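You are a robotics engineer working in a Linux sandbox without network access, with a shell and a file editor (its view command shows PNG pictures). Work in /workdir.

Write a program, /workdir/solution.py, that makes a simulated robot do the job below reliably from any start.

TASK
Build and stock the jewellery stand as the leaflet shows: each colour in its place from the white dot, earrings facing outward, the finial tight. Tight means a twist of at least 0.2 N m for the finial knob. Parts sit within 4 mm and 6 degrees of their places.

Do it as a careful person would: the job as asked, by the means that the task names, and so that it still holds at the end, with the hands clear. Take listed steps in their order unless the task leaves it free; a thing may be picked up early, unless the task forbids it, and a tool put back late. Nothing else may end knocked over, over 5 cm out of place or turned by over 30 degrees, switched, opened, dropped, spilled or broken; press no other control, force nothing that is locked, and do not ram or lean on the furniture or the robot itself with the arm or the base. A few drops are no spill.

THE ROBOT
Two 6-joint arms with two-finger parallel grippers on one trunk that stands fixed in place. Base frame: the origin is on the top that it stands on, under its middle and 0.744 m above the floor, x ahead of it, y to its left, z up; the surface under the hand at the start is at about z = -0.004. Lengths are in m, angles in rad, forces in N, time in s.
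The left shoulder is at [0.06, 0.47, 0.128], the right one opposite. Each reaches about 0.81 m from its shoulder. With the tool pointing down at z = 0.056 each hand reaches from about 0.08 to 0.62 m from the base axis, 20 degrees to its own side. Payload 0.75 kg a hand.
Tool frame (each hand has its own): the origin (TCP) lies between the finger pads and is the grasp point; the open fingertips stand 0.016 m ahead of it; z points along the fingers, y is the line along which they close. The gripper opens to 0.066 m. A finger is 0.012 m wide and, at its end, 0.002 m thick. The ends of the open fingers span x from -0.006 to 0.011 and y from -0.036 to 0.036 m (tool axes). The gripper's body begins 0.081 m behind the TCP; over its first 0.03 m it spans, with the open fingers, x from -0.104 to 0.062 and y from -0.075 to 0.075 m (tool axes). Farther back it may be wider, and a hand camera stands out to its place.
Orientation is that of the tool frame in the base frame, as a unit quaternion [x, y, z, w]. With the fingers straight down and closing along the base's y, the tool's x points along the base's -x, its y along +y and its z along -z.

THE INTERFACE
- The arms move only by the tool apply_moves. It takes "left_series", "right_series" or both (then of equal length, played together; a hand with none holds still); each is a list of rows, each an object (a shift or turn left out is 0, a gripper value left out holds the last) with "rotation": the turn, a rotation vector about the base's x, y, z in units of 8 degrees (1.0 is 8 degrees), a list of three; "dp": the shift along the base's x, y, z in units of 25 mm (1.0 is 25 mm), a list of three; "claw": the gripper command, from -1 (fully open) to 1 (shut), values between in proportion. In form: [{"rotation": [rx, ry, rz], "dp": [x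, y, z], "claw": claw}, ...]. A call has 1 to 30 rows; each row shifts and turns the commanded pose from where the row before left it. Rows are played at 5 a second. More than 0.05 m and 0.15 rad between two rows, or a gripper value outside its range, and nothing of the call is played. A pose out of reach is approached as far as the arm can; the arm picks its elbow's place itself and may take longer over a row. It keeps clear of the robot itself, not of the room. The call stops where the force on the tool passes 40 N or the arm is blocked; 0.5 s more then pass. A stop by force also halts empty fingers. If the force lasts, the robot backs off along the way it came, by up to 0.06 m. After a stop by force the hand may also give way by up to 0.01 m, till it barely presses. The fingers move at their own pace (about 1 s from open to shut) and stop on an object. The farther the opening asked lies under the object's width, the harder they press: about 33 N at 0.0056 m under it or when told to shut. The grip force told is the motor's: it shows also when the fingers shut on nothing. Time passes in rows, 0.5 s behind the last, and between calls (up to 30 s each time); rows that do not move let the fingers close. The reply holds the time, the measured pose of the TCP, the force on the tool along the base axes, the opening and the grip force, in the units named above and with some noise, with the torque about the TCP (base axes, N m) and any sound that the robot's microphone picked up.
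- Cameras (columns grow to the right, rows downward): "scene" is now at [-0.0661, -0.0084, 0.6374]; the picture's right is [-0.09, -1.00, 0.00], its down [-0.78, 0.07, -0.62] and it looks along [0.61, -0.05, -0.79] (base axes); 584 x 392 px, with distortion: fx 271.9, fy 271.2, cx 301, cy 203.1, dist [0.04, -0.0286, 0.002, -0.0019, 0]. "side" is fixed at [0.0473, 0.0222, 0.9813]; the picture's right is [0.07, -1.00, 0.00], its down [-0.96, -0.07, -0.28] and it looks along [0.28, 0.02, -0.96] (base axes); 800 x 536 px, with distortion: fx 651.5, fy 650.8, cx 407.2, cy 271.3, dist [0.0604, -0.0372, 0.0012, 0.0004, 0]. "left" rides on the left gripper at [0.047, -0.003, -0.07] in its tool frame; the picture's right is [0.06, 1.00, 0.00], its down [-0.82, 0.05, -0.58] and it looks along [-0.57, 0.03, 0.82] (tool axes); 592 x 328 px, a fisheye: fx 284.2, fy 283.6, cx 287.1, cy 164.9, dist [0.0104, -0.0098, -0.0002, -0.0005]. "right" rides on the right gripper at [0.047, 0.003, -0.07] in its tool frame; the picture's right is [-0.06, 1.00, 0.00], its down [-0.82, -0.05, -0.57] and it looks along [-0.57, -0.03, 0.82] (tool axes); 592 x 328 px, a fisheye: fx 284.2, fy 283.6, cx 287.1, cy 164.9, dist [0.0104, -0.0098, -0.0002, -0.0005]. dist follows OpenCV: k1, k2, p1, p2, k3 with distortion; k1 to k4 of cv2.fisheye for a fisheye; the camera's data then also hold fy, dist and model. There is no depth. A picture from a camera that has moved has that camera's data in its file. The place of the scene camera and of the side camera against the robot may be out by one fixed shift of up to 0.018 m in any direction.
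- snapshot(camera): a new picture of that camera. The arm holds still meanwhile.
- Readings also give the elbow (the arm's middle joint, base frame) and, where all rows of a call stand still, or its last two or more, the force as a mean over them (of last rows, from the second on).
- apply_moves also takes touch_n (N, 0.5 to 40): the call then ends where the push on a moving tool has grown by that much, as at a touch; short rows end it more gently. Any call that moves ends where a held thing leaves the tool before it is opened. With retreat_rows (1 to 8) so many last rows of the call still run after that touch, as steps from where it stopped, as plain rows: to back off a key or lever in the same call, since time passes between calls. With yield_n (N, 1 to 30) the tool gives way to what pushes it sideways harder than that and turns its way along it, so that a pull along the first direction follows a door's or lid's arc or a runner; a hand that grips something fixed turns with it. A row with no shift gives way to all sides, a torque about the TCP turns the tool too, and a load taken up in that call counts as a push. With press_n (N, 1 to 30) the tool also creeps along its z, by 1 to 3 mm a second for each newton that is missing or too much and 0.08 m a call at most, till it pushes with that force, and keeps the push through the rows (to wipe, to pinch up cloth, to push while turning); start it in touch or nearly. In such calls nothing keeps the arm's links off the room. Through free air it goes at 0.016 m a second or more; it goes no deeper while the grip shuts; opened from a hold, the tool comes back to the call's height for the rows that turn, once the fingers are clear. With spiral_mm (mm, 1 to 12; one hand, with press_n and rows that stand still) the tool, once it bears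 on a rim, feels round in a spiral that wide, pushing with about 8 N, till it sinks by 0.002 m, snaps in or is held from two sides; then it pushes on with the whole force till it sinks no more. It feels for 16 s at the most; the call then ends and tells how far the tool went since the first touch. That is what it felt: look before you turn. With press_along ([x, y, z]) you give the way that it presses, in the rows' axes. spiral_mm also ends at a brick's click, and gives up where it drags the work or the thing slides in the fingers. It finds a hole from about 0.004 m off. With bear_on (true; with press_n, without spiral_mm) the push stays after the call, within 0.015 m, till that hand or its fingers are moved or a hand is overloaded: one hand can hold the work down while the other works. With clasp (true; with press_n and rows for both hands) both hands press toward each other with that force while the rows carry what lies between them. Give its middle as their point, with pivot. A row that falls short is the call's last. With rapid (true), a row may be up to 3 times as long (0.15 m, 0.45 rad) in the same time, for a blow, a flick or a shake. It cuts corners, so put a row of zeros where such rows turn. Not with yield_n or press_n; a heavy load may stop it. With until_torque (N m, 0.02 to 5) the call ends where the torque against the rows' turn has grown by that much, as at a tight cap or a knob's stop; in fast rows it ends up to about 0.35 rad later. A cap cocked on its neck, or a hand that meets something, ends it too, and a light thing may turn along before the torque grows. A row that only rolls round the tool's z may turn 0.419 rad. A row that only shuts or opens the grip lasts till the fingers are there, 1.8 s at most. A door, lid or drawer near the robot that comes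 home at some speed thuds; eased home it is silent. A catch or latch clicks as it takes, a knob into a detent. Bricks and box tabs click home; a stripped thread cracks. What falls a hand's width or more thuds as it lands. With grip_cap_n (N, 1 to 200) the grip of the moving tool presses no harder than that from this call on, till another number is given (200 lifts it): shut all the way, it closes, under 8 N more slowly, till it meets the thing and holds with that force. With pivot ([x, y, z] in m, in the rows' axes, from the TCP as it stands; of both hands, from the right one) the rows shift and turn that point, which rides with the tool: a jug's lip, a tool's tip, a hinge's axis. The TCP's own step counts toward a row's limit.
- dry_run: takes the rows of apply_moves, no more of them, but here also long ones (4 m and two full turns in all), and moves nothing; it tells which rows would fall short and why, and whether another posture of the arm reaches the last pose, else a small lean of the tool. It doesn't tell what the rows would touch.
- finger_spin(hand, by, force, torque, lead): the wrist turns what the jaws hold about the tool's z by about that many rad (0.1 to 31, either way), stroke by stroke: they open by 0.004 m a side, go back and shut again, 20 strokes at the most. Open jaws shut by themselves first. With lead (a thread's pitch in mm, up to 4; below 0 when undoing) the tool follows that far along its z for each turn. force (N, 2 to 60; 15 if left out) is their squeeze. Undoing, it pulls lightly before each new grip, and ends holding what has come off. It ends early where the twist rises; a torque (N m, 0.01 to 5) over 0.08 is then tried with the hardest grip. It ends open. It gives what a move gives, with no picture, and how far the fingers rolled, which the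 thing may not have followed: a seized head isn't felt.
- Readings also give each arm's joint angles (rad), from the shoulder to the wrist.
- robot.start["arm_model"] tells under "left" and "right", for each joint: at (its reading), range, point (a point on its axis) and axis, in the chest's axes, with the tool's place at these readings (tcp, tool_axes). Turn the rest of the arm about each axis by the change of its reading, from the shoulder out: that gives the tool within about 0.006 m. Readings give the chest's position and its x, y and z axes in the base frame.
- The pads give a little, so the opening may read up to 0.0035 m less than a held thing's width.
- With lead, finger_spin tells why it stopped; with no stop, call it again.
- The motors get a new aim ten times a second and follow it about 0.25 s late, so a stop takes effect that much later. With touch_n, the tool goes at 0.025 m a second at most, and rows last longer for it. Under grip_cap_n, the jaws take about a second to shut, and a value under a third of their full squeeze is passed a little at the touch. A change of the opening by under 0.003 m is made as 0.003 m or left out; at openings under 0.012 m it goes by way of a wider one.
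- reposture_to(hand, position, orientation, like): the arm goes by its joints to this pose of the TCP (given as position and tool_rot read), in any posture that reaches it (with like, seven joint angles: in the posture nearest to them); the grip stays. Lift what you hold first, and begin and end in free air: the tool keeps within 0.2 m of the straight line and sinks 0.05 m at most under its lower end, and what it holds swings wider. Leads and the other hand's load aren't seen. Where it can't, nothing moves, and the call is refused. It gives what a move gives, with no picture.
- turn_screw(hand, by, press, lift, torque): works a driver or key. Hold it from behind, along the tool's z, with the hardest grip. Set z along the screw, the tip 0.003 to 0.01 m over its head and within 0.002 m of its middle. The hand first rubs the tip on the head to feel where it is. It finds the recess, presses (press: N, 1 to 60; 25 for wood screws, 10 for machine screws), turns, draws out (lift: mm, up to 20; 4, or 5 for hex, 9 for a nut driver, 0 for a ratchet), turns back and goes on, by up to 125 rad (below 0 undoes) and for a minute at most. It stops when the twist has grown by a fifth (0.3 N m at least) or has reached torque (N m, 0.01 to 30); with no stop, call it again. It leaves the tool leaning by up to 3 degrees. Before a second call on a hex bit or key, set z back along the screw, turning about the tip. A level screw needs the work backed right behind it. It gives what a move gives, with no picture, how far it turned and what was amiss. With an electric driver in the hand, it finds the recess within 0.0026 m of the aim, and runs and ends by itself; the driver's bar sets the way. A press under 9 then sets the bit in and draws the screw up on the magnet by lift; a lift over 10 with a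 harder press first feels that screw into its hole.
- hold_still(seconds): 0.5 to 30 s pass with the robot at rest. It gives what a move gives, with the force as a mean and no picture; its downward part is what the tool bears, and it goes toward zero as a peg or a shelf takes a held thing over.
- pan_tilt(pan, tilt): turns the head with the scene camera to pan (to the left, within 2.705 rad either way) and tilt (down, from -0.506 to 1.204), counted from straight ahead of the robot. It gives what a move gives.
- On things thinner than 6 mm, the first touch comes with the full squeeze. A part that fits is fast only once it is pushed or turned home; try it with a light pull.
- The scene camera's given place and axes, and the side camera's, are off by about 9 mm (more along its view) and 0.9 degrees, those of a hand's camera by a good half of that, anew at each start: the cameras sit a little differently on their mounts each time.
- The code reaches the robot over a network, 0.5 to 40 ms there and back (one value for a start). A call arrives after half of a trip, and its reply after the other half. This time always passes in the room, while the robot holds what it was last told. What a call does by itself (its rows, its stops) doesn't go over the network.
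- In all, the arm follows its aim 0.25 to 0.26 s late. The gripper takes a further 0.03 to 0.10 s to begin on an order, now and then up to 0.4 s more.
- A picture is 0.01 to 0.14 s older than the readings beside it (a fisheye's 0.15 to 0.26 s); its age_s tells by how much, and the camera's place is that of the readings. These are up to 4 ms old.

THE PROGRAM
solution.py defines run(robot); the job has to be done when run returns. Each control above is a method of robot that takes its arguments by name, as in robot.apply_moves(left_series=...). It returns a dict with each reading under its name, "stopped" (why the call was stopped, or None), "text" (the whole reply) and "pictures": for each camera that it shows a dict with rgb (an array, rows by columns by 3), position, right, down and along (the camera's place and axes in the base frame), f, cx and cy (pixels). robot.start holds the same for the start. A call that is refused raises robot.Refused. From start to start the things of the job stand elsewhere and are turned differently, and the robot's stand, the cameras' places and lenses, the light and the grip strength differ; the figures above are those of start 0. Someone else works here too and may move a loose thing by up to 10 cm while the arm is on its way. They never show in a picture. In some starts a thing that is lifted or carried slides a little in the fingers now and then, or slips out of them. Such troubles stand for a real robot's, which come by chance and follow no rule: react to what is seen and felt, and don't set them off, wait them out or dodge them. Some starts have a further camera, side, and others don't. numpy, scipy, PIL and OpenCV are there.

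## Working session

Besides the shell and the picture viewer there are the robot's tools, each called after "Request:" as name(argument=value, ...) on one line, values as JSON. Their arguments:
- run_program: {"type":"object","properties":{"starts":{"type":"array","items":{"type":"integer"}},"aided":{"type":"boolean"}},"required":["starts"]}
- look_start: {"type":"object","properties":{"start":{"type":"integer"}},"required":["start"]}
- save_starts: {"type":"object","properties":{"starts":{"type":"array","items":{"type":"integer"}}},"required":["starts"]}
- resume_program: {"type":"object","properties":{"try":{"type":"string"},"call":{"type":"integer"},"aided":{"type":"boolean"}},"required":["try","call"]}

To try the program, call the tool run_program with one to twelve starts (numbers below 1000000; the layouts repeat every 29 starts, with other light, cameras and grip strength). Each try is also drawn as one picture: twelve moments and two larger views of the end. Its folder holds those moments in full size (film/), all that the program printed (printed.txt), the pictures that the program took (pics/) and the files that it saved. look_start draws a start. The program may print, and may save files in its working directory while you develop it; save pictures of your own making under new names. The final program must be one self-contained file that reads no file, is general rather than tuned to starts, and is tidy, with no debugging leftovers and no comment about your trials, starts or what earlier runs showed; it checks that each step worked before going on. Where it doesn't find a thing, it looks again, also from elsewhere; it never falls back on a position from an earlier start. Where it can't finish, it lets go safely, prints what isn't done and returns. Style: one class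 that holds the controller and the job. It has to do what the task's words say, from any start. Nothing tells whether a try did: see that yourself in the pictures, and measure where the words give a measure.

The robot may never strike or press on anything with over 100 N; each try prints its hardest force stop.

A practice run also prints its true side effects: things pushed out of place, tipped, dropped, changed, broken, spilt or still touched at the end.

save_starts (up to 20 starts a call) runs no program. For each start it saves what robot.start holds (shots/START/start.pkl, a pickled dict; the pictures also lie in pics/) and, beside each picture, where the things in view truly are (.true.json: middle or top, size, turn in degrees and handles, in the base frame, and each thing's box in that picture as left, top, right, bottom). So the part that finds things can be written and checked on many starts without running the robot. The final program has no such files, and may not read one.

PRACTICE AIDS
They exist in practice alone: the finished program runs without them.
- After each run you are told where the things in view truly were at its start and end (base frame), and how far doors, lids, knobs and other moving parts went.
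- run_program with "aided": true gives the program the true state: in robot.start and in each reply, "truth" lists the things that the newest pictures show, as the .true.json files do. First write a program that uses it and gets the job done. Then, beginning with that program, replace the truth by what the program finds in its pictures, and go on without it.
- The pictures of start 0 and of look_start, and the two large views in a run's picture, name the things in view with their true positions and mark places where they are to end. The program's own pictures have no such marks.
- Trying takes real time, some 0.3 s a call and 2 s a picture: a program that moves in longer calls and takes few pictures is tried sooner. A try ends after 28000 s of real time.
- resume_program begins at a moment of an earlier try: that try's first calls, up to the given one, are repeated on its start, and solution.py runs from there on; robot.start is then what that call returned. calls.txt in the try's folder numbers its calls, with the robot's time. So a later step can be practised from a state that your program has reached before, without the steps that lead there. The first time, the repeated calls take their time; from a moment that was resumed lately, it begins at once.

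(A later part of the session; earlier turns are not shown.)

```bash
cd /workdir/dev; ./build.sh; cat src/1_geom.py src/2_shapes.py
```

```text
"""Builds and stocks the jewellery stand.

The parts are found and measured by fitting the edges of their shapes to camera pictures.
One Kalman filter holds their poses together with the errors of the arms and cameras.
Each part is looked at before it is taken, in the fingers, and again once it is let go.
"""
from contextlib import contextmanager, suppress
from itertools import islice
from types import SimpleNamespace as Record

import cv2
import numpy as np
from scipy.optimize import linear_sum_assignment
from scipy.spatial.distance import cdist
from scipy.spatial.transform import Rotation

MM, DEG = 1e-3, np.pi / 180
UP = np.array([0.0, 0.0, 1.0])


# Poses are 4 x 4 matrices; these helpers take single ones or stacks of them.

def norm(v):
    return np.sqrt(np.einsum("...i,...i", v, v))


def unit(v):
    return v / (norm(v)[..., None] + 1e-12)


def frame(p=(0, 0, 0), R=np.eye(3)):
    p = np.asarray(p, float)
    M = np.zeros(np.broadcast_shapes(p.shape[:-1], R.shape[:-2]) + (4, 4))
    M[..., :3, :3], M[..., :3, 3], M[..., 3, 3] = R, p, 1
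    return M


def turn(axis, angle):
    i, j = (axis + 1) % 3, (axis + 2) % 3
    M = np.zeros(np.shape(angle) + (4, 4)) + np.eye(4)
    M[..., i, i] = M[..., j, j] = np.cos(angle)
    M[..., j, i], M[..., i, j] = np.sin(angle), -np.sin(angle)
    return M


def motion(x):
    """The pose for a shift and a rotation vector, given as six numbers."""
    x = np.array(x, float)
    R = Rotation.from_rotvec(x[..., 3:].reshape(-1, 3)).as_matrix()
    return frame(x[..., :3], R.reshape(x.shape[:-1] + (3, 3)))


def twist(M):
    """The shift and rotation vector of a pose."""
    w = Rotation.from_matrix(M[..., :3, :3].reshape(-1, 3, 3)).as_rotvec()
    return np.concatenate([M[..., :3, 3], w.reshape(M.shape[:-2] + (3,))], -1)


def inverse(M):
    R = np.swapaxes(M[..., :3, :3], -1, -2)
    return frame(-(R @ M[..., :3, 3:])[..., 0], R)


def carry(M, points):
    """Points (n x 3) moved by a pose, or by each pose of a stack."""
    return points @ np.swapaxes(M[..., :3, :3], -1, -2) + M[..., None, :3, 3]


def heading(v):
    return np.arctan2(v[..., 1], v[..., 0])


def lean(M):
    return np.arccos(np.clip(M[..., 2, 2], -1, 1))


# The arm: waist, shoulder, elbow, forearm roll, wrist pitch and wrist roll.

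JOINTS = [0, 1, 3, 4, 5, 6]
UPPER_ARM, CRANK, FOREARM, HAND = 0.30594, 0.1974, 0.3, 0.1998
LOWER = np.array([-1.9, -1.3, 0.5, -2.7, 0.2, -2.95])
UPPER = np.array([1.9, 1.17, 2.95, 2.7, 2.12, 2.95])
WEIGHTS = (0, 0, 8, 8.3, 0, 3.2)
GIVE = np.array([0, 3.4, 1.7, 12, 8, 0]) * 1e-3
FRICTION_LAG = np.array([2.5, 15.5, 7.5, 2, 3.5, 3]) * 1e-3
WIDEST = 0.066
PAD = np.array([4, 0, 10.5]) * MM
HEAD = np.array([-0.1, 0, 0.6])
PARKED = np.array([-0.1, -0.55, 1.7, 0, 1.8, 0])
OFFERING = np.array([1.15, -0.35, 1.95, 0, 0.35, 0])

# Balls (x, y, z, radius in mm) that cover a shut finger and the rest of the hand.
FINGER_BALLS = np.array([[1, 1.2, 13.5, 2], [7.5, 1.2, 13.5, 2], [-1, 3, 6, 3], [8, 3, 6, 3], [-3, 5.5, -3, 5],
                         [8, 6, -3, 5], [-6, 9, -15, 7], [9, 9, -15, 7], [-10, 13, -30, 10], [9, 13, -30, 10],
                         [-16, 16, -50, 14], [13, 16, -50, 14], [-18, 16, -70, 15], [10, 16, -70, 15]]) * MM
HAND_BALLS = np.array([[0, -55, -103, 27], [0, -20, -103, 27], [0, 20, -103, 27], [0, 55, -103, 27],
                       [50, 0, -79, 14], [40, 0, -100, 15], [-80, 0, -103, 30], [-45, 0, -125, 22],
                       [0, 0, -140, 40], [0, 0, -195, 55]]) * MM


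def links(shoulder, q):
    """The frames of the six links for joint angles q; the last one is the tool's."""
    q = np.moveaxis(np.asarray(q, float), -1, 0)
    waist = shoulder @ turn(2, q[0])
    upper = waist @ turn(1, q[1] + CRANK)
    fore = upper @ frame(UP * UPPER_ARM) @ turn(1, q[2] - CRANK)
    wrist = fore @ frame(UP * FOREARM) @ turn(2, q[3])
    hand = wrist @ turn(1, q[4])
    return [waist, upper, fore, wrist, hand, hand @ frame(UP * HAND) @ turn(2, q[5])]


def joints(M):
    """Joint angles for tool poses in the shoulder's axes, elbow up. A pose out of reach gives angles out of range."""
    wrist = M[..., :3, 3] - HAND * M[..., :3, 2]
    d, waist = norm(wrist), heading(wrist)
    slope = np.arccos(wrist[..., 2] / d)
    spare = UPPER_ARM ** 2 - FOREARM ** 2
    upper = slope - np.arccos(np.clip((d * d + spare) / (2 * UPPER_ARM * d), -1, 1)) - CRANK
    fore = slope + np.arccos(np.clip((d * d - spare) / (2 * FOREARM * d), -1, 1))
    R = turn(1, -fore) @ turn(2, -waist) @ M
    roll = np.arctan2(R[..., 2, 1], -R[..., 2, 0])
    return np.stack([waist, upper, fore - upper, heading(R[..., :3, 2]), lean(R), roll], -1)


def slack(q):
    """How far the joints are from the nearest limit."""
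    return np.minimum(q - LOWER, UPPER - q).min(-1)


def droop(q):
    """How far the joints give way under the arm's weight."""
    frames = links(np.eye(4), q[..., None, :] + np.eye(7, 6, -1) * 1e-4)
    energy = sum(weight * M[..., 2, 3] for weight, M in zip(WEIGHTS, frames))
    return GIVE * (energy[..., :1] - energy[..., 1:]) / 1e-4


def approaches(tilts, ways=range(0, 360, 15)):
    """Tool orientations: fingers down, turned several ways, and tilted about the closing line (degrees)."""
    return turn(2, np.array(ways) * DEG)[:, None] @ turn(1, np.pi + np.array(tilts) * DEG)


def raised(tool, height):
    """A tool pose drawn back as nearly upward as the fingers' faces allow."""
    return frame(unit(UP - tool[..., :3, 1] * tool[..., 2:3, 1]) * height) @ tool
# Shapes, in mm at nominal size, standing on z = 0. A solid is a box (1, half x, half y, z0, z1) or a
# frustum (0, r0, r1, z0, z1). An edge sample is (point, tangent, polarity, length); polarity 1 marks
# the rim of a darker patch and -1 that of a lighter one.

def line(a, b, step, polarity=0):
    a, b = np.array(a, float), np.array(b, float)
    n = int(np.ceil(norm(b - a) / step))
    t = (np.arange(n)[:, None] + 0.75) / (n + 0.5)
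    return np.c_[a + (b - a) * t, np.tile(np.r_[unit(b - a), polarity, norm(b - a) / n], (n, 1))]


def circle(r, z, step, polarity=0):
    n = max(10, int(2 * np.pi * r / step))
    a, one = (np.arange(n) + 0.5) * 2 * np.pi / n, np.ones(n)
    return np.c_[r * np.cos(a), r * np.sin(a), z * one, -np.sin(a), np.cos(a), 0 * one,
                 polarity * one, 2 * np.pi * r / n * one]


def oblong(x, y, z, step, polarity=0):
    corners = [(-x, -y, z), (x, -y, z), (x, y, z), (-x, y, z)]
    return np.vstack([line(corners[k - 1], corners[k], step, polarity) for k in range(4)])


def placed(M, edges):
    return np.c_[carry(M, edges[:, :3]), edges[:, 3:6] @ M[:3, :3].T, edges[:, 6:]]


def around(edges, radius, angles):
    """Copies of edges, set out at a radius in several directions."""
    return np.vstack([placed(turn(2, angle * DEG) @ frame((radius, 0, 0)), edges) for angle in angles])


def shape(step, folds, turned=(), boxes=(), marks=(), crease=0.3):
    """A shape that looks the same in so many turns about its z; 24 stands for a round one."""
    solids, edges, flanks = [(1, *box) for box in boxes], list(marks), [np.zeros((0, 8))]
    for x, y, z0, z1 in boxes:
        edges += [oblong(x, y, z, step) for z in (z0, z1)]
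        edges += [line((a, b, z0), (a, b, z1), step) for a in (-x, x) for b in (-y, y)]
    for profile in turned:
        slopes = np.r_[0, heading(np.diff(profile, axis=0)), np.pi]
        edges += [circle(r, z, step) for (r, z), bend in zip(profile, np.diff(slopes)) if bend > 0.5]
        for (r0, z0), (r1, z1) in zip(profile, profile[1:]):
            if z1 > z0:
                solids.append((0, r0, r1, z0, z1))
                flanks.append(line((r0, 0, z0), (r1, 0, z1), step))
    solids, metres = np.array(solids) * [1, MM, MM, MM, MM], [MM, MM, MM, 1, 1, 1, 1, MM]
    reach = np.where(solids[:, 0], norm(solids[:, 1:3]), solids[:, 1:3].max(1))
    return Record(solids=solids, edges=np.vstack(edges) * metres, flanks=np.vstack(flanks) * metres,
                  folds=folds, crease=crease, height=solids[:, 4].max(), radius=reach.max())


RACK_BOX, RACK_GRID = (105, 42.3, 0, 19), [(x, y) for x in (-72.4, 0, 72.4) for y in (-24, 24)]
SHAPES = {
    "base": shape(6, 6, [[(98.6, 1.8), (98.8, 25.5)]],
                  marks=[around(oblong(2, 20.9, 24.5, 4, 1), 71.9, range(0, 360, 60)), oblong(9.35, 9.35, 24.5, 3.3, 1)]),
    "post": shape(3, 4, [[(16, 18), (16, 21.5), (11, 30.5), (11, 91), (16, 99.5), (16, 103)], [(3, 191), (3, 200.7)]],
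                  [(9, 9, 0, 18), (6.1, 6.1, 103, 191)]),
    "tier": shape(4, 4, [[(58.5, 1.8), (58.5, 12.1), (13, 12.1), (13, 62)]],
                  marks=[oblong(6.3, 6.3, 62, 2.7, 1), around(circle(4.2, 12.1, 3, 1), 43.9, range(45, 360, 90))]),
    "cone": shape(2, 24, [[(3.8, 0), (3.8, 10), (12.45, 10), (12.45, 16), (7.6, 16), (7.6, 25), (5.6, 46.5), (3.1, 50)]]),
    "ring": shape(2, 24, [[(11.65, 0), (11.65, 10)]], marks=[circle(8.9, 10, 2)], crease=1.5),
    "sign": shape(3, 2, boxes=[(46, 11, 0, 26)], marks=[oblong(6.3, 6.3, 26, 2.3, 1)]),
    "card": shape(2, 1, boxes=[(20, 1.5, 0, 60)],
                  marks=[line((x, -1.5, z), (x, 1.5, z), 2) for x in (-20, 20) for z in (0, 60)] * 2),
    "finial": shape(2, 24, [[(9.8, 0), (9.8, 9.6), (8.5, 12), (13.4, 14.7), (13.4, 23.6), (4, 31.2)]]),
    "rack": shape(5, 2, boxes=[RACK_BOX], marks=[line((x - 20, y, 65), (x + 20, y, 65), 5) for x, y in RACK_GRID]),
    "block": shape(5, 2, boxes=[(82, 50, 0, 23.6)]),
    "trunk": shape(50, 24, [[(62, 0), (62, 20), (50, 20), (50, 70)]]),
    "neck": shape(50, 24, [[(28, 0), (28, 380)]]),
    "pedestal": shape(50, 4, [[(70, 0), (70, 160)]], [(105, 105, 0, 50)]),
}
RING_RIM, RING_HOLE = (circle(r, 10, 3)[:, :3] * MM for r in (10.2, 8.9))
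DOT = around(circle(3, 26.5, 2), 88.9, [270])[:, :3] * MM
RACK_SLOTS = frame(np.array([(x, y, 5) for x, y in RACK_GRID]) * MM)
CARD_HEAD = line((-14, 0, 53), (14, 0, 53), 3)[:, :3] * MM
EARRINGS = np.array([(x + aside, -2.5, z) for z in range(28, 37) for x in (-8.3, 8.3) for aside in (-8.3, 0, 8.3)]) * MM
HOOKS = np.array([(x + aside, -2.5, z) for z in range(42, 49) for x in (-9, -8, 8, 9) for aside in (-4, 0, 4)]) * MM


def leaflet(size):
    grid = [line((x, -1, 8), (x, -1, 256 * size), 15) for x in (-65 * size, 65 * size)]
    grid += [line((-192 * size, -1, z * size), (192 * size, -1, z * size), 15) for z in (89, 173, 256)]
    board = shape(15, 1, boxes=[(199 * size, 1, 0, 290 * size)], marks=grid, crease=0.8)
    return board, turn(2, -90 * DEG) @ turn(0, -27 * DEG), 60 * DEG


def grounded(form, M):
    """The pose in which a shape, turned like M, touches the ground with its middle over the origin."""
    M = frame(R=M[:3, :3]) @ frame(-UP * form.height / 2)
    return frame(-UP * carry(M, form.edges[:, :3])[:, 2].min()) @ M


def tipped(kind, axis, angle, period):
    return SHAPES[kind], grounded(SHAPES[kind], turn(axis, angle * DEG)), period * DEG


# The ways in which each kind may rest on the table: its shape, its pose, and the range of turns to search.
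RESTS = {kind: [(form, frame(), 2 * np.pi / form.folds)] for kind, form in SHAPES.items()}
RESTS["leaflet"] = [leaflet(1.055 ** k) for k in range(5)]
RESTS["block"] += [tipped("block", axis, 90, 180) for axis in (0, 1)]
RESTS["cone"] += [tipped("cone", 1, 102.5, 360)]
RESTS["post"] += [tipped("post", 1, 90, 360)]


def flips(form):
    """A shape's own pose, and that pose turned by half a turn about the z, x and y through its middle."""
    middle = frame(UP * form.height / 2)
    return middle @ np.array([frame()] + [turn(axis, np.pi) for axis in (2, 0, 1)]) @ inverse(middle)


def extent(form, rest):
    """How far a resting shape reaches out over the table."""
    return norm(carry(rest, form.edges[:, :3])[:, :2]).max()


def outline(form, eye):
    """The edge samples of a shape, with the flanks of its round solids as seen from eye."""
    r, _, z, dr, _, dz, polarity, length = np.tile(form.flanks, (2, 1)).T
    graze = (r + dr / dz * (eye[2] - z)) / (norm(eye[:2]) + 1e-9)
    a = heading(eye) + np.repeat([-1, 1], len(form.flanks)) * np.arccos(np.clip(graze, -1, 1))
    c, s = np.cos(a), np.sin(a)
    return np.vstack([form.edges, np.c_[r * c, r * s, z, dr * c, dr * s, dz, polarity, length * (abs(graze) < 0.97)]])


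def corners(solid):
    is_box, a, b, z0, z1 = solid
    if is_box:
        return np.array([(x, y, z) for x in (-a, a) for y in (-b, b) for z in (z0, z1)])
    return np.vstack([circle(a, z0, a / 2), circle(b, z1, b / 2)])[:, :3]


def blocked(solids, p, d, skin=0.1 * MM):
    """Which of the segments from p to p + d pass through one of the solids."""
    is_box, a, b, z0, z1 = solids.T[..., None]
    d = np.where(abs(d) < 1e-9, 1e-9, d)

    def between(k, low, high, t0, t1):
        u, v = (low + skin - p[:, k]) / d[:, k], (high - skin - p[:, k]) / d[:, k]
        return np.maximum(t0, np.minimum(u, v)), np.minimum(t1, np.maximum(u, v))

    t0, t1 = between(2, z0, z1, 0, 1)
    enter, leave = between(1, -b, b, *between(0, -a, a, t0, t1))
    speed, taper = norm(d[:, :2]), (b - a) / (z1 - z0)
    nearest = -(p[:, :2] * d[:, :2]).sum(1) / speed ** 2
    miss, growth = norm(p[:, :2] + d[:, :2] * nearest[:, None]), taper * d[:, 2]
    t = np.clip(nearest + growth * miss / speed / np.sqrt(np.maximum(speed ** 2 - growth ** 2, 1e-18)), t0, t1)
    inside = np.hypot(miss, speed * (t - nearest)) < a + taper * (p[:, 2] - z0) + growth * t - skin
    return np.where(is_box, enter < leave, (t0 < t1) & inside).any(0)


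def distance(solids, points):
    """The distance of each point from the nearest of the solids."""
    x, y, z = np.moveaxis(points, -1, 0)
    r, best = np.hypot(x, y), np.inf
    for is_box, a, b, z0, z1 in solids:
        level = np.clip(z, z0, z1)
        if is_box:
            aside = np.hypot(np.maximum(abs(x) - a, 0), np.maximum(abs(y) - b, 0))
        else:
            aside = np.maximum(r - a - (b - a) * (level - z0) / (z1 - z0), 0)
        best = np.minimum(best, aside ** 2 + (z - level) ** 2)
    return np.sqrt(best)
```

```bash
cd /workdir/dev; cat src/3_vision.py src/3z_job.py
```

```text
# Pictures. A view is a picture with its lens, its gradients and the mask of what it shows freely.

FINGER_EDGE = np.array([[-11.9, 2.85, -15], [-1.2, -0.1, 14.6], [9.2, -0.1, 14.6], [16.5, 19.3, -25]])
FINGER_HULL = np.vstack([FINGER_EDGE, [[-30, 6, -66], [-30, 26, -66], [25, 5, -43], [25, 26, -43], [26, 26, -68]]]) * MM


def project(view, X):
    """Pixels of points given in the camera's axes."""
    k = view.dist
    if view.fisheye:
        r = norm(X[..., :2]) + 1e-12
        t = np.arctan2(r, X[..., 2])
        s = np.minimum(t * t, 1.6)
        flat = X[..., :2] * (t * (1 + s * (k[0] + s * (k[1] + s * (k[2] + s * k[3])))) / r)[..., None]
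    else:
        a, b = np.moveaxis(np.clip(X[..., :2] / np.maximum(X[..., 2:], 1e-6), -5, 5), -1, 0)
        s = np.minimum(a * a + b * b, 2.2)
        gain = 1 + s * (k[0] + s * (k[1] + s * k[4])) + 2 * k[2] * b + 2 * k[3] * a
        flat = np.stack([a * gain + k[3] * s, b * gain + k[2] * s], -1)
    return flat * view.focal + view.centre


def sample(image, pixels):
    flat = np.asarray(pixels, np.float32).reshape(-1, 2)
    padded = np.vstack([flat, np.zeros((1024 - len(flat) % 1024, 2), np.float32)])
    values = cv2.remap(image, padded.reshape(-1, 1024, 2), None, cv2.INTER_LINEAR)
    return values.reshape((-1,) + image.shape[2:])[:len(flat)].reshape(pixels.shape[:-1] + image.shape[2:])


def camera_pose(picture):
    u, _, v = np.linalg.svd(np.stack([picture["right"], picture["down"], picture["along"]], 1))
    return frame(picture["position"], u @ v)


def gradient(colour, *order):
    """A picture's slope. Changes of hue count double, as shadows do not make them."""
    slope, hue = cv2.Scharr(colour, -1, *order) / 32, unit(cv2.GaussianBlur(colour, (0, 0), 1.5) + 8)
    return 2.2 * slope - 1.2 * hue * np.einsum("ijk,ijk->ij", slope, hue)[..., None]


def make_view(picture):
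    colour = cv2.GaussianBlur(np.asarray(picture["rgb"], np.float32), (0, 0), 0.6)
    colour *= np.clip(160 / (1 + np.percentile(colour[::4, ::4].mean(2), 75)), 1, 2)
    free = np.zeros(colour.shape[:2], np.uint8)
    free[2:-2, 2:-2] = 255
    view = Record(fisheye=picture.get("model") == "fisheye", dist=picture.get("dist", [0] * 5),
                  focal=np.array([picture["f"], picture.get("fy", picture["f"])]),
                  centre=np.array([picture["cx"], picture["cy"]]), colour=colour, free=free,
                  du=gradient(colour, 1, 0), dv=gradient(colour, 0, 1))
    if view.fisheye:
        rows, columns = np.indices(free.shape)
        free[np.hypot(columns - view.centre[0], rows - view.centre[1]) > view.focal[0]] = 0
    return view


def silhouette(view, bodies):
    """The mask of convex bodies, each given by its corners in the camera's axes."""
    mask, t = np.zeros_like(view.free), np.linspace(0, 0.5, 4)[:, None, None, None]
    for body in bodies:
        points = body * t + body[:, None] * (1 - t)
        points = points[unit(points)[..., 2] > 0.3]
        if len(points):
            cv2.fillConvexPoly(mask, cv2.convexHull(project(view, points).round().astype(np.int32)), 1)
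    return mask


def grown(mask, margin):
    return cv2.dilate(mask, np.ones((2 * margin + 1,) * 2)) > 0


def tint(colours):
    """Two numbers for the hue and, with little weight, one for the brightness."""
    return np.log(np.add(colours, 8)) @ np.array([[1, 0, 0.07], [-1, 0.7, 0.07], [0, -0.7, 0.07]])


def standing_out(view, mask):
    """How well, from 0 to 1, a patch differs in colour from what lies round it."""
    free = view.free > 0
    inner, outer = tint(view.colour[free & (mask > 0)]), tint(view.colour[free & grown(mask, 5) & ~grown(mask, 2)])
    if min(len(inner), len(outer)) < 9:
        return 0
    inner, outer = (norm(pixels - np.median(outer, 0)) for pixels in (inner, outer))
    limit = 0.45 * np.percentile(inner, 70)
    return np.mean(inner > limit) * np.mean(outer < limit) ** 2


def plainness(view, mask):
    """The share of a patch that has its main colour."""
    tints = tint(view.colour[mask > 0])
    return np.mean(norm(tints - np.median(tints, 0)) < 0.08)


def contrast(view, M, triples):
    """How much the middle points of triples on a card's face differ from their neighbours, and how squarely it is seen."""
    pixels, facing = project(view, carry(M, triples)).reshape(-1, 3, 2), unit(M[:3, 3]) @ M[:3, 1]
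    seen = facing > 0.25 and sample(view.free, pixels).mean() > 245
    return norm(np.array([0.5, -1, 0.5]) @ np.log(sample(view.colour, pixels) + 8)).mean(), facing * seen


def earrings(view, M):
    """A vote on whether a card is the right way round at M: below 0 where its face is bare, highest where the
    hooks are at the top."""
    plain, weight = contrast(view, M, EARRINGS)
    return weight * (1 + contrast(view, M, HOOKS)[0] if plain > 0.45 else -1)


def grain(view):
    """Edge directions as vectors of twice the angle, of about even length along the crests of edges."""
    uu, vv, uv = (np.einsum("ijk,ijk->ij", a, b) for a, b in ((view.du,) * 2, (view.dv,) * 2, (view.du, view.dv)))
    power, angle = uu + vv, np.arctan2(2 * uv, uu - vv) / 2
    pixels, across = np.indices(power.shape[::-1]).T, 2 * np.dstack([np.cos(angle), np.sin(angle)])
    crest = (view.free > 0) & (power > np.maximum(sample(power, pixels + across), sample(power, pixels - across)))
    return np.dstack([uu - vv, 2 * uv]) * (crest / (power + 30) * 1.5)[..., None]


def trace(view, M, edges):
    """Pixels, normals and pixel lengths of edge samples for poses M in the camera's axes."""
    pixels = project(view, carry(M, edges[:, :3]))
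    run = (project(view, carry(M, edges[:, :3] + 1e-5 * edges[:, 3:6])) - pixels) / 1e-5
    return pixels, unit(run)[..., ::-1] * [-1, 1], norm(run) * edges[:, 7]


def visible(form, M, screens=()):
    """The edges to be seen of a shape at M. Screens are (solids, pose) that may stand in the way.

    Creases have a weight of their own against marks and the outline."""
    eye = inverse(M)[:3, 3]
    edges = outline(form, eye)
    p = edges[:, :3] + abs(edges[:, 6:7]) * UP * 1.2 * MM
    edges[blocked(form.solids, p, unit(p - eye) * 5 * MM) & (edges[:, 6] == 0), 7] *= form.crease
    edges[blocked(form.solids, p, eye - p), 7] = 0
    for solids, pose in screens:
        A = inverse(pose) @ M
        edges[blocked(solids, carry(A, p), (eye - p) @ A[:3, :3].T), 7] = 0
    return edges[edges[:, 7] > 0]


def nearest_edges(view, pixels, normals, polarity, reach):
    """For each sample, the offset along its normal of the likeliest edge, and that edge's strength."""
    offsets = np.arange(-reach - 1, reach + 1.01, 0.5)
    probes = pixels[:, None] + normals[:, None] * offsets[:, None]
    slope = sample(view.du, probes) * normals[:, None, :1] + sample(view.dv, probes) * normals[:, None, 1:]
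    size = norm(slope) * (slope.sum(2) * polarity[:, None] >= 0)
    inner = size[:, 2:-2]
    merit = np.sqrt(inner) * (inner >= size[:, 1:-3]) * (inner > size[:, 3:-1])
    merit *= np.exp(-0.5 * (offsets[2:-2] / reach) ** 2)
    row, k = np.arange(len(size)), merit.argmax(1) + 2
    a, b, c = size[row, k - 2], size[row, k], size[row, k + 2]
    offset = offsets[k] + np.clip(0.5 * (a - c) / np.minimum(a - 2 * b + c, -1e-6), -0.5, 0.5)
    found = (merit.max(1) > 0) & (sample(view.free, probes[row, k]) == 255)
    return offset, found * b * b / (b * b + 25)


def agreement(directions, pixels, normals, length):
    """How well edge samples, in each of several placings, lie along a picture's edges."""
    wanted = np.c_[normals[:, 0] ** 2 - normals[:, 1] ** 2, 2 * normals.prod(1)] * length[:, None]
    return np.tensordot(sample(directions, pixels), wanted) / length.sum()


def rough_fit(view, edges, M, root, rng):
    """Searches the likely poses M @ motion(root @ u) for the one whose edges lie best; gives u."""
    edges = edges[::1 + len(edges) // 110]
    pixels, normals, length = trace(view, M, edges)
    flow = (project(view, carry(M @ motion(root.T * 1e-3), edges[:, :3])) - pixels) / 1e-3
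    across = (flow * normals).sum(2)
    power, axes = np.linalg.eigh(across * length @ across.T / length.sum())
    spread = np.sqrt(np.maximum(power, 1e-9))
    best = np.zeros((1, 6))
    for width, blur in ((np.inf, 2.5), (4, 1.5), (1.5, 0.8)):
        if spread.max() > blur:
            sigma = np.minimum(1.3, width / spread) * (spread > 0.5 * blur)
            count = int(np.clip(np.prod(1 + 3 * sigma * spread / blur), 600, 7000))
            tries = np.resize(best, (count, 6)) + rng.normal(size=(count, 6)) * sigma @ axes.T
            blurred = cv2.GaussianBlur(view.grain, (0, 0), blur)
            scores = agreement(blurred, pixels + np.tensordot(tries, flow, 1), normals, length)
            best = tries[np.argsort(0.003 * (tries ** 2).sum(1) - scores)[:int(2 * blur ** 2)]]
    return best[0]


def fit(view, form, M, spread, screens, rng):
    """Fits a shape, expected at M with covariance spread, to a view.

    Gives the twist from M, its information, and the share of the expected edges that are there."""
    def shown(pose):
        edges = visible(form, pose, screens)
        return edges[sample(view.free, project(view, carry(pose, edges[:, :3]))) == 255]

    edges, root = shown(M), np.linalg.cholesky(spread)
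    if len(edges) < 10:
        return Record(share=0, length=0, surprise=0, twist=np.zeros(6))
    u = rough_fit(view, edges, M, root, rng)
    for k, reach in enumerate((3, 2, 2, 1.5, 1.5)):
        poses = M @ motion((u + np.eye(7, 6, -1) * 1e-3) @ root.T)
        edges = shown(poses[0]) if k in (0, 2) else edges
        if len(edges) < 10:
            return Record(share=0, length=0, surprise=0, twist=np.zeros(6))
        pixels, normals, length = trace(view, poses[0], edges)
        offset, strength = nearest_edges(view, pixels, normals, edges[:, 6], reach)
        A = ((project(view, carry(poses[1:], edges[:, :3])) - pixels) * normals).sum(2) / 1e-3
        trust, step = strength * length * 4 / np.sqrt(length.sum() + 50), np.zeros(6)
        for width in (1, 0.6, 0.45):
            weight = trust / (1 + ((offset - step @ A) / (width * reach)) ** 2) ** 2
            information = A * weight @ A.T
            step = np.linalg.solve(information + np.eye(6), A @ (weight * offset) - u)
        u = u + step
    there = strength * np.exp(-(offset - step @ A) ** 2)
    whiten = np.linalg.inv(root)
    return Record(twist=root @ u, information=whiten.T @ information @ whiten, surprise=norm(u),
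                  share=there @ length / length.sum(), length=length.sum())


def table_grid(step):
    """Points over the part of the table that the arms can reach."""
    return np.mgrid[step / 2 - 0.05:0.7 + step / 2:step, step / 2 - 0.58:0.55 + step / 2:step, 0:1].reshape(3, -1).T


def spin(view, form, M):
    """The turn about its z that lays a round shape's holes best on dark patches."""
    marks, turns = form.edges[form.edges[:, 6] != 0], turn(2, np.linspace(-np.pi, np.pi, 60) / form.folds)
    pixels, normals, length = trace(view, M @ turns, marks)
    slope = sample(view.du, pixels).sum(2) * normals[..., 0] + sample(view.dv, pixels).sum(2) * normals[..., 1]
    return turns[(slope * length * (sample(view.free, pixels) > 0)).sum(1).argmax()]


def sweep(view, form, table, rest, period, far):
    """Searches a whole view for a shape that rests on the table, whose pose in the camera's axes is given.

    Yields the likeliest poses on the table, best first, each with its covariance."""
    eye = inverse(table)[:3, 3]
    reach = extent(form, rest)
    blur = np.clip(0.06 * reach * view.focal[0] / eye[2], 0.7, 4)
    step, tile = 1.8 * blur * eye[2] / view.focal[0], 0.3 * eye[2]
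    yaws = np.linspace(-period / 2, period / 2, int(0.7 * period * reach / step) + 1, endpoint=False)
    offsets = np.mgrid[-tile / 2:tile / 2:step, -tile / 2:tile / 2:step, 0:1].reshape(3, -1).T
    blurred, spots = cv2.GaussianBlur(view.grain, (0, 0), blur), np.zeros((0, 5))
    for centre in table_grid(tile):
        if norm(centre - eye) > far:
            continue
        shifts = offsets[sample(view.free, project(view, carry(table, centre + offsets))) > 0]
        scores = []
        for M in table @ frame(centre) @ turn(2, yaws) @ rest if len(shifts) else ():
            edges = visible(form, M)
            edges = edges[::1 + len(edges) // 60]
            pixels, normals, length = trace(view, M, edges)
            flow = (project(view, carry(M, edges[:, :3]) + 1e-4 * table[:3, :3].T[:, None]) - pixels) / 1e-4
            scores.append(agreement(blurred, pixels + np.tensordot(shifts, flow, 1), normals, length))
        if scores:
            spots = np.vstack([spots, np.c_[centre + shifts, yaws[np.argmax(scores, 0)], np.max(scores, 0)]])
    while len(spots):
        spot = spots[spots[:, 4].argmax()]
        spots = spots[norm(spots[:, :3] - spot[:3]) > 4.5 * step]
        pose = frame(spot[:3]) @ turn(2, spot[3]) @ rest
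        shifts = np.vstack([np.hypot(0.7 * step, 1.5 * MM) * np.eye(2, 3), 0.045 * eye[2] * (eye - spot[:3])]) @ pose[:3, :3]
        spread = np.diag([0.5 * MM] * 3 + [0.7 * DEG] * 3) ** 2
        spread[:3, :3] += shifts.T @ shifts
        spread[3:, 3:] += np.outer(rest[2, :3], rest[2, :3]) * (1.5 * step / reach) ** 2
        yield pose, spread


def best_shift(views, form, pose, shifts):
    """The pose, shifted to where the shape lies best on the strange edges of all views, and its score there."""
    scores = -1.0 * (carry(pose, form.edges[:, :3])[:, 2].min() + shifts[:, 2] < -0.05 * form.height - 0.004)
    for view in views:
        M = view.table @ pose
        edges = visible(form, M)
        pixels, normals, length = trace(view, M, edges[::1 + len(edges) // 50])
        moved = project(view, carry(view.table, pose[:3, 3] + pose[:3, 2] * form.height / 2 + shifts))
        moved = np.float32(moved - moved[len(moved) // 2])
        scores += agreement(view.blurred, np.float32(pixels) + moved[:, None], normals, length)
    return frame(shifts[scores.argmax()]) @ pose, scores.max() / len(views)


def tumble(views, form, places, rng):
    """Searches several views together for a shape that may lie anyhow, near one of the places."""
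    density, poses = 1, []
    for view in views:
        busy = cv2.GaussianBlur(norm(view.grain) ** 2, (0, 0), min(800 * form.radius, 25))
        density = density * (0.03 + sample(busy, project(view, carry(view.table, places))))
    for _ in range(min(7, len(places))):
        place = places[density.argmax()]
        density[abs(places - place).max(1) < 0.035] = 0
        turns = Rotation.from_quat(rng.normal(size=(int(8000 * max(form.height, 2 * form.radius)), 4)))
        poses += list(frame(place, turns.as_matrix()) @ frame(-form.edges[:, :3].mean(0)))
    for step, count, blur, keep in ((5 * MM, 5, 3, 60), (2 * MM, 3, 2, 20), (MM, 2, 1, 5), (MM / 2, 2, 0.7, 1)):
        for view in views:
            view.blurred = cv2.GaussianBlur(view.grain, (0, 0), blur)
        shifts = (np.indices([2 * count + 1] * 3).reshape(3, -1).T - count) * step
        ranked = sorted((best_shift(views, form, pose, shifts) for pose in poses), key=lambda result: -result[1])
        middle, swing = frame(UP * form.height / 2), step / max(form.height, 2 * form.radius)
        poses = [pose @ middle @ motion(np.r_[0, 0, 0, rng.normal(size=3) * 1.5 * swing * (k > 0)]) @ inverse(middle)
                 for pose, _ in ranked[:keep] for k in range(20)]
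    return ranked[0][0]
# The job, as the leaflet shows it. Angles count from the base's x, with the white dot at 270 degrees.

LARGE = {"leaflet": 1, "base": 1, "block": 1, "rack": 1, "tier": 1, "sign": 1, "post": 1}
SMALL = {"cone": 4, "ring": 4, "finial": 1}
NEAR = 0.33
CARD_COLOURS = {"green": (75, 130, 50), "blue": (45, 85, 150), "purple": (105, 50, 130),
                "yellow": (205, 165, 30), "orange": (210, 105, 25), "red": (175, 35, 35)}
RING_COLOURS = {"yellow": (215, 175, 65), "red": (180, 60, 45), "teal": (85, 120, 103), "white": (230, 215, 195)}


def grasp(height, width, tilts, ways=range(0, 360, 15), edgewise=False):
    """A way to hold a part: the height and its width there (mm), and the tool's orientations (degrees).

    Edgewise, the very fingertips lift a card that lies flat, with too little force to bend it."""
    turns = approaches(sorted({sign * tilt for tilt in tilts for sign in (-1, 1)}), ways)
    pads = frame((UP * height - 4.5 * edgewise * turns[..., :3, 2]) * MM) @ turns
    return Record(height=height * MM, width=width * MM, pads=pads, edgewise=edgewise, round=len(ways) > 4)


GRASPS = {"card": [grasp(56.5, 3, range(0, 61, 10), (0, 180)),
                   *(grasp(height, 40, (80, 90, 100), (90, 270), True) for height in (30, 20, 40, 10, 50))],
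          "post": [grasp(170, 12.2, range(0, 131, 10), range(0, 360, 90))],
          "tier": [grasp(50, 26, range(0, 91, 10))],
          "cone": [grasp(29, 14.8, range(0, 111, 10)), grasp(13, 24.9, range(120, 161, 10))],
          "ring": [grasp(8.5, 23.3, range(0, 81, 10))],
          "sign": [grasp(16, 22, range(0, 81, 10), (0, 180))],
          "finial": [grasp(21, 26.8, range(0, 161, 10))]}
PECKS = np.array([(0, 0, 0)] + [0.55 * MM * np.sqrt(k) * turn(2, 2.4 * k)[:3, 0] for k in range(14)])
CLEAR = 0.013
MEETING = (0.25, 0, 0.3)

# The sign of the hand's tilt at which its camera does not show a long part's foot.
BLIND_TILT = {"card": 1, "post": -1}


def part(kind, colour, parent, angle, radius, height, depth):
    """A part: its kind and colour, what it sits on, its place there (degrees, mm), and how deep it goes in."""
    place = turn(2, angle * DEG) @ frame((radius * MM, 0, height * MM)) @ turn(2, 90 * DEG * (kind == "card"))
    return Record(kind=kind, colour=colour, parent=parent, place=place, depth=depth * MM,
                  name=colour + " " + kind if colour else kind)


PEGS = (135, 45, 315, 225)
PARTS = [*(part("card", colour, "base", a, 71.9, 10.2, 15) for colour, a in zip(CARD_COLOURS, (60, 120, 180, 0, 300, 240))),
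         part("post", None, "base", 0, 0, 6.5, 18),
         part("tier", None, "post", 0, 0, 102.6, 88.4),
         *(part("cone", None, "tier", a, 43.9, 1.8, 10) for a in PEGS),
         *(part("ring", colour, "tier", a, 43.9, 17.8, 34) for colour, a in zip(RING_COLOURS, PEGS)),
         part("sign", None, "post", 0, 0, 165.2, 26),
         part("finial", None, "post", 0, 0, 196, 4.8)]

# The twist (N m) that the finial must take beyond the wrist's friction.
TIGHT = 0.22

# How far (mm, degrees) a thing may have been nudged on the table, have slid in the fingers, or sit off its seat.
NUDGE, SLIDE = (5, 5, 0, 0, 0, 6), (3, 0.2, 3, 1, 8, 1)
PLAY = {**dict.fromkeys(GRASPS, (0.5, 0.5, 0.5, 0.5, 0.5, 1)), "card": (0.6, 0.5, 0.4, 2.5, 0.7, 1),
        "ring": (0.9, 0.9, 0.5, 1, 1, 0), "finial": (0.7, 0.7, 2, 0.5, 0.5, 0)}
```

```bash
cd /workdir/dev; cat src/4_est.py src/5_move.py
```

```text
class Unfinished(Exception):
    """A step could not be done."""


class StandBuilder:
    """The controller and the job."""

    def __init__(self, robot):
        self.robot, self.reading = robot, robot.start
        self.rng, self.task, self.setbacks, self.tight = np.random.default_rng(0), None, 0, False
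        self.clear()

    # What is known: the filter and what the cameras tell it.

    def clear(self):
        """Begins with no knowledge but that of the robot's own build."""
        self.state, self.covariance = np.zeros(0), np.zeros((0, 0))
        self.size = self.new_states([0.035])
        self.state[self.size] = 0.97
        self.table = Record(parent=None, index=self.new_states([0.008]))
        self.head = Record(parent=None, index=self.new_states([0.01] * 6 + [1 * DEG] * 3))
        self.arms = [self.new_arm(name) for name in ("left", "right")]
        self.things, self.active = [], None
        self.cells = np.array([cell for cell in table_grid(0.01) if 0.08 < norm(cell) < 0.78])
        self.suspicion, self.hints, self.decoys, self.lost = np.zeros(len(self.cells)), [], [], None
        self.new_thing("trunk", self.table, frame(), [0] * 6)
        self.new_thing("neck", self.table, turn(1, -11 * DEG), [0] * 6)
        for arm in self.arms:
            self.new_thing("pedestal", self.table, frame(arm.shoulder[:3, 3] * [1, 1, 0]), [0] * 6)

    def new_states(self, sigma):
        index = len(self.state) + np.arange(len(sigma))
        self.state = np.pad(self.state, (0, len(sigma)))
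        self.covariance = np.pad(self.covariance, (0, len(sigma)))
        self.covariance[index, index] = np.square(sigma)
        return index

    def new_arm(self, name):
        """An arm; its states are the joints' offsets, its own mount and its camera's mount."""
        model = self.robot.start["arm_model"][name]
        mirror = np.sign(model["axis"][0][2])
        sigma = np.repeat([1 * DEG, 2.2 * DEG, 4 * MM, 0.5 * DEG, 4 * MM, 8 * MM, 0.5 * DEG], [3, 3, 3, 3, 2, 1, 3])
        arm = Record(name=name, parent=None, index=self.new_states(sigma), held=None, unsure=1,
                     signs=np.array([mirror, 1, 1, mirror, 1, mirror]), q=None, mount=None,
                     shoulder=frame(np.add(model["point"][1], self.reading["chest position"])))
        self.read(arm)
        arm.command, arm.waits = arm.q - droop(arm.q), PARKED * arm.signs
        return arm

    def read(self, arm):
        """Takes over the newest readings; the tool's position refines the coarser joint angles."""
        q = np.array(self.reading[arm.name + "_joint angles"])[JOINTS] * arm.signs
        tips = links(arm.shoulder, q + np.eye(7, 6, -1) * 1e-4)[-1][:, :3, 3]
        J = (tips[1:] - tips[0]) / 1e-4
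        q += J @ np.linalg.solve(J.T @ J + 0.01 * np.eye(3), self.reading[arm.name + "_position"] - tips[0])
        if arm.q is not None:
            self.covariance[arm.index[:6], arm.index[:6]] += 0.001 ** 2 * abs(q - arm.q)
        arm.q, arm.opening, arm.squeeze = q, self.reading[arm.name + "_opening"], self.reading[arm.name + "_gripper_force"]
        arm.force = np.array(self.reading.get(arm.name + "_mean force", self.reading[arm.name + "_wrist_force"]))

    @property
    def scale(self):
        return self.state[self.size[0]]

    def links(self, arm, q, state=None):
        """Where an arm's links truly are at the joint readings q."""
        x = (self.state if state is None else state)[..., arm.index]
        return links(arm.shoulder @ motion(x[..., 6:12]), q + x[..., :6])

    def joints(self, arm, pose):
        """The joint readings at which the tool truly has a pose."""
        x = self.state[arm.index]
        return joints(inverse(arm.shoulder @ motion(x[6:12])) @ pose) - x[:6]

    def pose(self, thing, state=None):
        """Where a thing, the table or an arm's tool truly is."""
        x = (self.state if state is None else state)[..., thing.index]
        if thing is self.table:
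            return frame(x * UP)
        if thing.parent is None:
            return self.links(thing, thing.q, state)[-1]
        return self.pose(thing.parent, state) @ thing.pivot @ motion(x) @ thing.offset

    def eye(self, view, state=None):
        """Where the camera of a view truly was."""
        x = (self.state if state is None else state)[..., view.owner.index]
        if view.owner is self.head:
            return frame(x[..., :3]) @ view.mount @ motion(x[..., 3:])
        return self.links(view.owner, view.q, state)[-1] @ view.mount @ motion(x[..., 12:18])

    def attach(self, thing, parent, pose, sigma, pivot=None):
        """From now on the thing rides on parent; it is at pose, give or take sigma (mm, degrees) about pivot."""
        pivot = frame(pose[:3, 3]) if pivot is None else pivot
        thing.parent, thing.pivot, thing.offset = parent, inverse(self.pose(parent)) @ pivot, inverse(pivot) @ pose
        self.state[thing.index] = self.covariance[thing.index] = self.covariance[:, thing.index] = 0
        self.doubt(thing, sigma)

    def doubt(self, thing, sigma):
        self.covariance[thing.index, thing.index] += (np.array(sigma) * np.repeat([MM, DEG], 3)) ** 2

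    def new_thing(self, kind, parent, pose, sigma):
        thing = Record(kind=kind, form=RESTS[kind][0][0], index=self.new_states([0] * 6), colour=None,
                       evidence=0, seat=None, fitted=None, fallen=False)
        self.attach(thing, parent, pose, sigma)
        self.things.append(thing)
        return thing

    def snap(self, arm=None):
        """A new view from an arm's camera, or else from the head's."""
        name = arm.name if arm else "scene"
        picture = self.robot.snapshot(camera=name)["pictures"][name]
        view = make_view(picture)
        view.owner, view.mount, view.time = arm or self.head, camera_pose(picture), self.reading["time"]
        if arm:
            view.q, view.mount = arm.q, inverse(links(arm.shoulder, arm.q)[-1]) @ view.mount
            if arm.mount is None and not self.measure_fingers(view):
                return view
            arm.mount = view.mount @ motion(self.state[arm.index[12:18]])
            finger = FINGER_HULL + [0, arm.opening / 2, 0]
            view.free[grown(silhouette(view, carry(inverse(arm.mount), [finger, finger * [1, -1, 1]])), 3)] = 0
        view.grain = grain(view)
        return view

    def measure_fingers(self, view):
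        """The fingers in a hand camera's picture tell how the camera sits on its mount."""
        arm, edges = view.owner, []
        for side in (-1, 1):
            points = (FINGER_EDGE + [0, arm.opening / 2 / MM, 0]) * [1, side, 1]
            edges += [line(a, b, 1.5, -side) for a, b in zip(points, points[1:])]
        form = shape(9, 1, boxes=[(1, 1, -200, -199)], marks=edges)
        fingers = Record(kind="fingers", form=form, index=self.new_states([0] * 6))
        self.attach(fingers, arm, self.pose(arm), [0.25] * 6)
        view.grain, merits = grain(view), {}
        for depth in np.arange(-4, 5) * 0.005:
            self.state[arm.index[14]] = depth
            found = self.match(view, fingers)
            merits[depth] = found.share - 0.03 * found.surprise
        self.state[arm.index[14]] = max(merits, key=merits.get)
        return self.measure(view, fingers, 0.65)

    def match(self, view, thing):
        """Fits a thing to a view, within what the filter holds possible."""
        index, link = [self.size, view.owner.index], thing
        while link:
            index, link = index + [link.index], link.parent
        index = np.unique(np.concatenate(index))
        states = np.tile(self.state, (len(index) + 1, 1))
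        states[1 + np.arange(len(index)), index] += 1e-5
        M = inverse(self.eye(view, states)) @ self.pose(thing, states)
        if thing.kind != "fingers":
            M[:, :3, 3] /= states[:, self.size]
        J = twist(inverse(M[0]) @ M[1:]) / 1e-5
        cross = self.covariance[:, index] @ J
        spread = J.T @ cross[index] + np.diag(np.repeat([0.1 * MM, 0.1 * DEG], 3) ** 2)
        found = fit(view, thing.form, M[0], spread, self.screens(view, thing), self.rng)
        found.cross, found.spread, found.share = cross, spread, found.share * (found.surprise < 5)
        return found

    def glimpse(self, view, thing, moved):
        """Fits a thing to a view as if it might have moved by about that much, and lets the filter learn nothing."""
        before = self.covariance.copy()
        self.doubt(thing, moved)
        found, self.covariance = self.match(view, thing), before
        return found

    def measure(self, view, thing, least=0.45, moved=None):
        """Lets the filter learn from a thing in a view, if enough of its edges are there. Tells whether they are,
        or gives None if it is out of view.

        With moved, it also tries whether the thing, or what it stands on, has moved by about that much."""
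        found = self.match(view, thing)
        if moved:
            before = self.covariance.copy()
            self.doubt(self.root(thing), moved)
            other = self.match(view, thing)
            if other.share > max(found.share, least, 0.42) + 0.06:
                found = other
            else:
                self.covariance = before
        if found.share > least:
            self.state += found.cross @ np.linalg.solve(found.spread, found.twist)
            gain = np.linalg.solve(np.eye(6) + found.information @ found.spread, found.information)
            self.covariance -= found.cross @ (gain + gain.T) @ found.cross.T / 2
        return bool(found.share > least) if found.length else None

    def root(self, thing):
        """The thing that stands on the table, or is held, and carries this one."""
        return self.root(thing.parent) if thing.parent and thing.parent.parent else thing

    def as_seen(self, view, thing):
        """A thing's pose in a camera's axes, as if it had its nominal size."""
        M = inverse(self.eye(view)) @ self.pose(thing)
        M[:3, 3] /= self.scale
        return M

    def sized(self, pose):
        return frame(pose[..., :3, 3] * self.scale, pose[..., :3, :3])

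    def screens(self, view, thing):
        """The things that may hide this one: their solids and their poses as seen."""
        things = [thing] + [t for t in self.things if t is not thing]
        M = np.array([self.as_seen(view, t) for t in things])
        sizes = np.array([(t.form.radius, t.form.height / 2) for t in things])
        middles = M[:, :3, 3] + M[:, :3, 2] * sizes[:, 1:]
        widths = np.arcsin(np.minimum(norm(sizes) / norm(middles), 1))
        near = unit(middles) @ unit(middles[0]) > np.cos(widths + widths[0])
        return [(t.form.solids, A) for t, A, n in zip(things, M, near) if n and t is not thing]
    # Moving the arms.

    def balls(self, arm, q, gap):
        """Centres and radii of balls that cover an arm, and what it holds, at joint readings q."""
        _, upper, fore, _, _, tool = self.links(arm, q)
        finger = FINGER_BALLS + [0, gap / 2, 0, 0]
        hand = np.vstack([finger, finger * [1, -1, 1, 1], HAND_BALLS])
        if arm.held:
            edges = arm.held.form.edges
            points = carry(self.grip(arm), edges[::1 + len(edges) // 30, :3] * self.scale)
            hand = np.vstack([hand, np.c_[points, np.zeros(len(points))]])
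        along = np.outer([0.05, 0.11, 0.17, 0.23, 0.29], UP)
        centres = [carry(tool, hand[:, :3]), carry(fore, along), carry(upper, along[2:])]
        return np.concatenate(centres, -2), np.r_[hand[:, 3], [0.06] * 8]

    def room(self, arm, q, gap, ignore=(), floor=0.03, enough=0.04):
        """The free distance round an arm for each row of joint readings, up to enough."""
        centres, radii = self.balls(arm, q, gap)
        free = centres[..., 2] - radii - self.pose(self.table)[2, 3]
        free = np.where(free > 0, np.minimum(free - floor, enough), free - 0.03)
        for thing in self.things:
            if thing is not arm.held and all(thing is not t for t in ignore):
                M, form = self.pose(thing), thing.form
                near = norm(centres - M[:3, 3] - M[:3, 2] * form.height / 2) - radii < \
                    np.hypot(form.radius, form.height / 2) + enough
                near[..., -3:] &= thing.kind != "pedestal"
                points = carry(inverse(M), centres[near]) / self.scale
                gaps = distance(form.solids, points) * self.scale - np.broadcast_to(radii, near.shape)[near]
                free[near] = np.minimum(free[near], gaps)
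        others, sizes = self.balls(self.other(arm), self.other(arm).waits, WIDEST)
        gaps = cdist(centres.reshape(-1, 3), [HEAD, *others[sizes > 0.012]]) - [0.2, *sizes[sizes > 0.012]]
        return np.minimum(free, gaps.min(1).reshape(free.shape) - radii).min(-1)

    def other(self, arm):
        return self.arms[arm is self.arms[0]]

    def grip(self, arm):
        """The pose of the held thing in the tool's axes."""
        return inverse(self.pose(arm)) @ self.pose(arm.held)

    def play(self, arm, commands, gap=None, **options):
        """Commands a list of joint angles, a row each. Tells whether the call ran to its end."""
        poses = links(arm.shoulder, np.vstack([arm.command, *commands]))[-1]
        shifts, turns = np.diff(poses[:, :3, 3], axis=0), twist(poses[1:] @ inverse(poses[:-1]))[:, 3:]
        rows = []
        for shift, rotation in zip(shifts.round(8), turns.round(8)):
            n = int(max(norm(shift) / 0.049, norm(rotation) / 0.148)) + 1
            rows += [{"dp": list(shift / n / 0.025), "rotation": list(rotation / n / (8 * DEG))} for _ in range(n)]
        if gap is not None:
            rows[0]["claw"] = float(np.clip(1 - 2 * gap / WIDEST, -1, 1))
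        for first in range(0, len(rows), 30):
            self.take(self.robot.apply_moves(**{arm.name + "_series": rows[first:first + 30]}, **options))
            if self.reading["stopped"] or "out of reach" in self.reading["text"]:
                arm.command, arm.unsure = arm.q - droop(arm.q), 1
                self.check_hold(arm)
                return False
        arm.command = np.array(commands[-1])
        return True

    def take(self, reading):
        self.reading = reading
        for arm in self.arms:
            self.read(arm)

    def follow(self, arm, path, gap=None, free=True, **options):
        """Moves through a list of joint readings, allowing for the joints' droop and friction."""
        commands, last, lag = [], arm.q, 0
        for q in path:
            lag, last = np.clip(lag + (q - last) / 0.0015, -1, 1), q
            commands.append(q - droop(q) + lag * FRICTION_LAG)
        arrived = self.play(arm, commands + commands[-1:] * 3, gap, **options)
        if arrived and free:
            arm.command += arm.unsure * (arm.q - path[-1])
            arm.unsure = max(0.3, arm.unsure * 0.7)
        return arrived

    def straight(self, arm, start, goal, step):
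        """Joint readings along a straight way of the tool between two poses."""
        move = twist(inverse(start) @ goal)
        count = int(max(norm(move[:3]), 0.15 * norm(move[3:])) / step) + 1
        return self.joints(arm, start @ motion(np.outer(np.arange(1, count + 1) / count, move)))

    def slide(self, arm, goal, step=0.01, **options):
        """Moves the tool straight to a pose."""
        path = self.straight(arm, self.pose(arm), goal, step)
        if slack(path).min() < -0.1:
            raise Unfinished("the " + arm.name + " arm cannot reach")
        return self.follow(arm, path, **options)

    def spaced(self, arm, stops, step=0.04):
        """Joint angles along straight runs between stops, about step apart at the tool."""
        path = []
        for a, b in zip(stops, stops[1:]):
            poses = links(arm.shoulder, np.linspace(a, b, 7))[-1]
            moves = 6 * twist(inverse(poses[:-1]) @ poses[1:])
            count = max(norm(moves[:, :3]).max(), 0.29 * norm(moves[:, 3:]).max(), 0.2 * abs(b - a).max()) / step
            path += list(np.linspace(a, b, int(count) + 2)[1:])

    def travel(self, arm, goal, gap=None):
        """Goes through free air to the joint readings goal."""
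        if self.active not in (None, arm):
            self.park()
        gap = None if arm.held else gap
        self.active, widest = arm, max(arm.opening, gap or 0)
        ends = np.array([arm.q, goal])
        tips, rooms = self.links(arm, ends)[-1][:, :3, 3], self.room(arm, ends, widest)
        for attempt in range(200):
            detour = ends + self.rng.normal(size=(2, 6)) * 0.3 * (attempt > 6)
            detour[:, 1] -= 0.1 * (attempt % 7)
            stops = [ends[0], *np.clip(detour, LOWER, UPPER)[:2 * attempt], goal]
            path = self.spaced(arm, stops, 0.025)
            away = norm(self.links(arm, path)[-1][:, None, :3, 3] - tips)
            if (self.room(arm, path, widest) > np.minimum(0.035, (rooms - 0.004 + 0.15 * away).min(1))).all():
                break
        else:
            raise Unfinished("no free way for the " + arm.name + " arm")
        *path, before, _ = arm.q, *self.spaced(arm, stops)
        if not self.follow(arm, path[1:] + [goal + (before - goal) * rest for rest in (1, 0.4, 0.1, 0)], gap):
            raise Unfinished("the " + arm.name + " arm was stopped on its way")

    def park(self):
        """One arm works at a time, while the other waits."""
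        if self.active:
            self.travel(self.active, self.active.waits)
        self.active = None

    def viewpoints(self, arm, point, distances):
        """Joint readings, clear of everything, from which a hand's camera sees a point beyond the fingers."""
        sight = arm.mount[:3, 3] + np.outer(distances, [-np.sin(0.33), 0, np.cos(0.33)])
        poses = frame(point) @ approaches(np.arange(-60, 61, 10))[:, :, None] @ frame(-sight)
        q = self.joints(arm, poses.reshape(-1, 4, 4))
        q = q[slack(q) > 0.1]
        return q[self.room(arm, q, WIDEST) > 0.036]

    def look_at(self, point, distance, whim=0.0, side=(0, 0, 0), slant=0.65, arms=None):
        """Takes a hand's camera to a slanting view of a point, from the given side if it can.

        With whim it picks the place more freely."""
        options = []
        for arm in arms or self.arms:
            q = self.viewpoints(arm, point, distance * np.array([1, 1.2, 1.5]))
            rays = (self.links(arm, q)[-1] @ arm.mount)[:, :3, 3] - point
            cost = 4 * abs(np.arccos(unit(rays)[:, 2]) - slant) + 3 * norm(rays) / distance + 0.3 * norm(q - arm.q)
            cost += 0.1 / slack(q) + whim * self.rng.random(len(q)) + 3 * self.hidden(point + 0.12 * rays, rays)
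            cost += 3 * bool(arm.held) - 5 * unit(rays * [1, 1, 0]) @ side
            options += [(c, arm, joints) for c, joints in zip(cost, q)]
        if not options:
            raise Unfinished("no view of the place at %.2f, %.2f" % tuple(point[:2]))
        _, arm, q = min(options, key=lambda option: option[0])
        self.travel(arm, q, WIDEST)
        return self.snap(arm)

    def hidden(self, points, rays):
        """Which of the rays from these points are blocked by some thing."""
        result = np.zeros(len(rays), bool)
        for thing in self.things:
            M = inverse(self.pose(thing)) / self.scale
            result |= blocked(thing.form.solids, carry(M, points), rays @ M[:3, :3].T)
        return result
```

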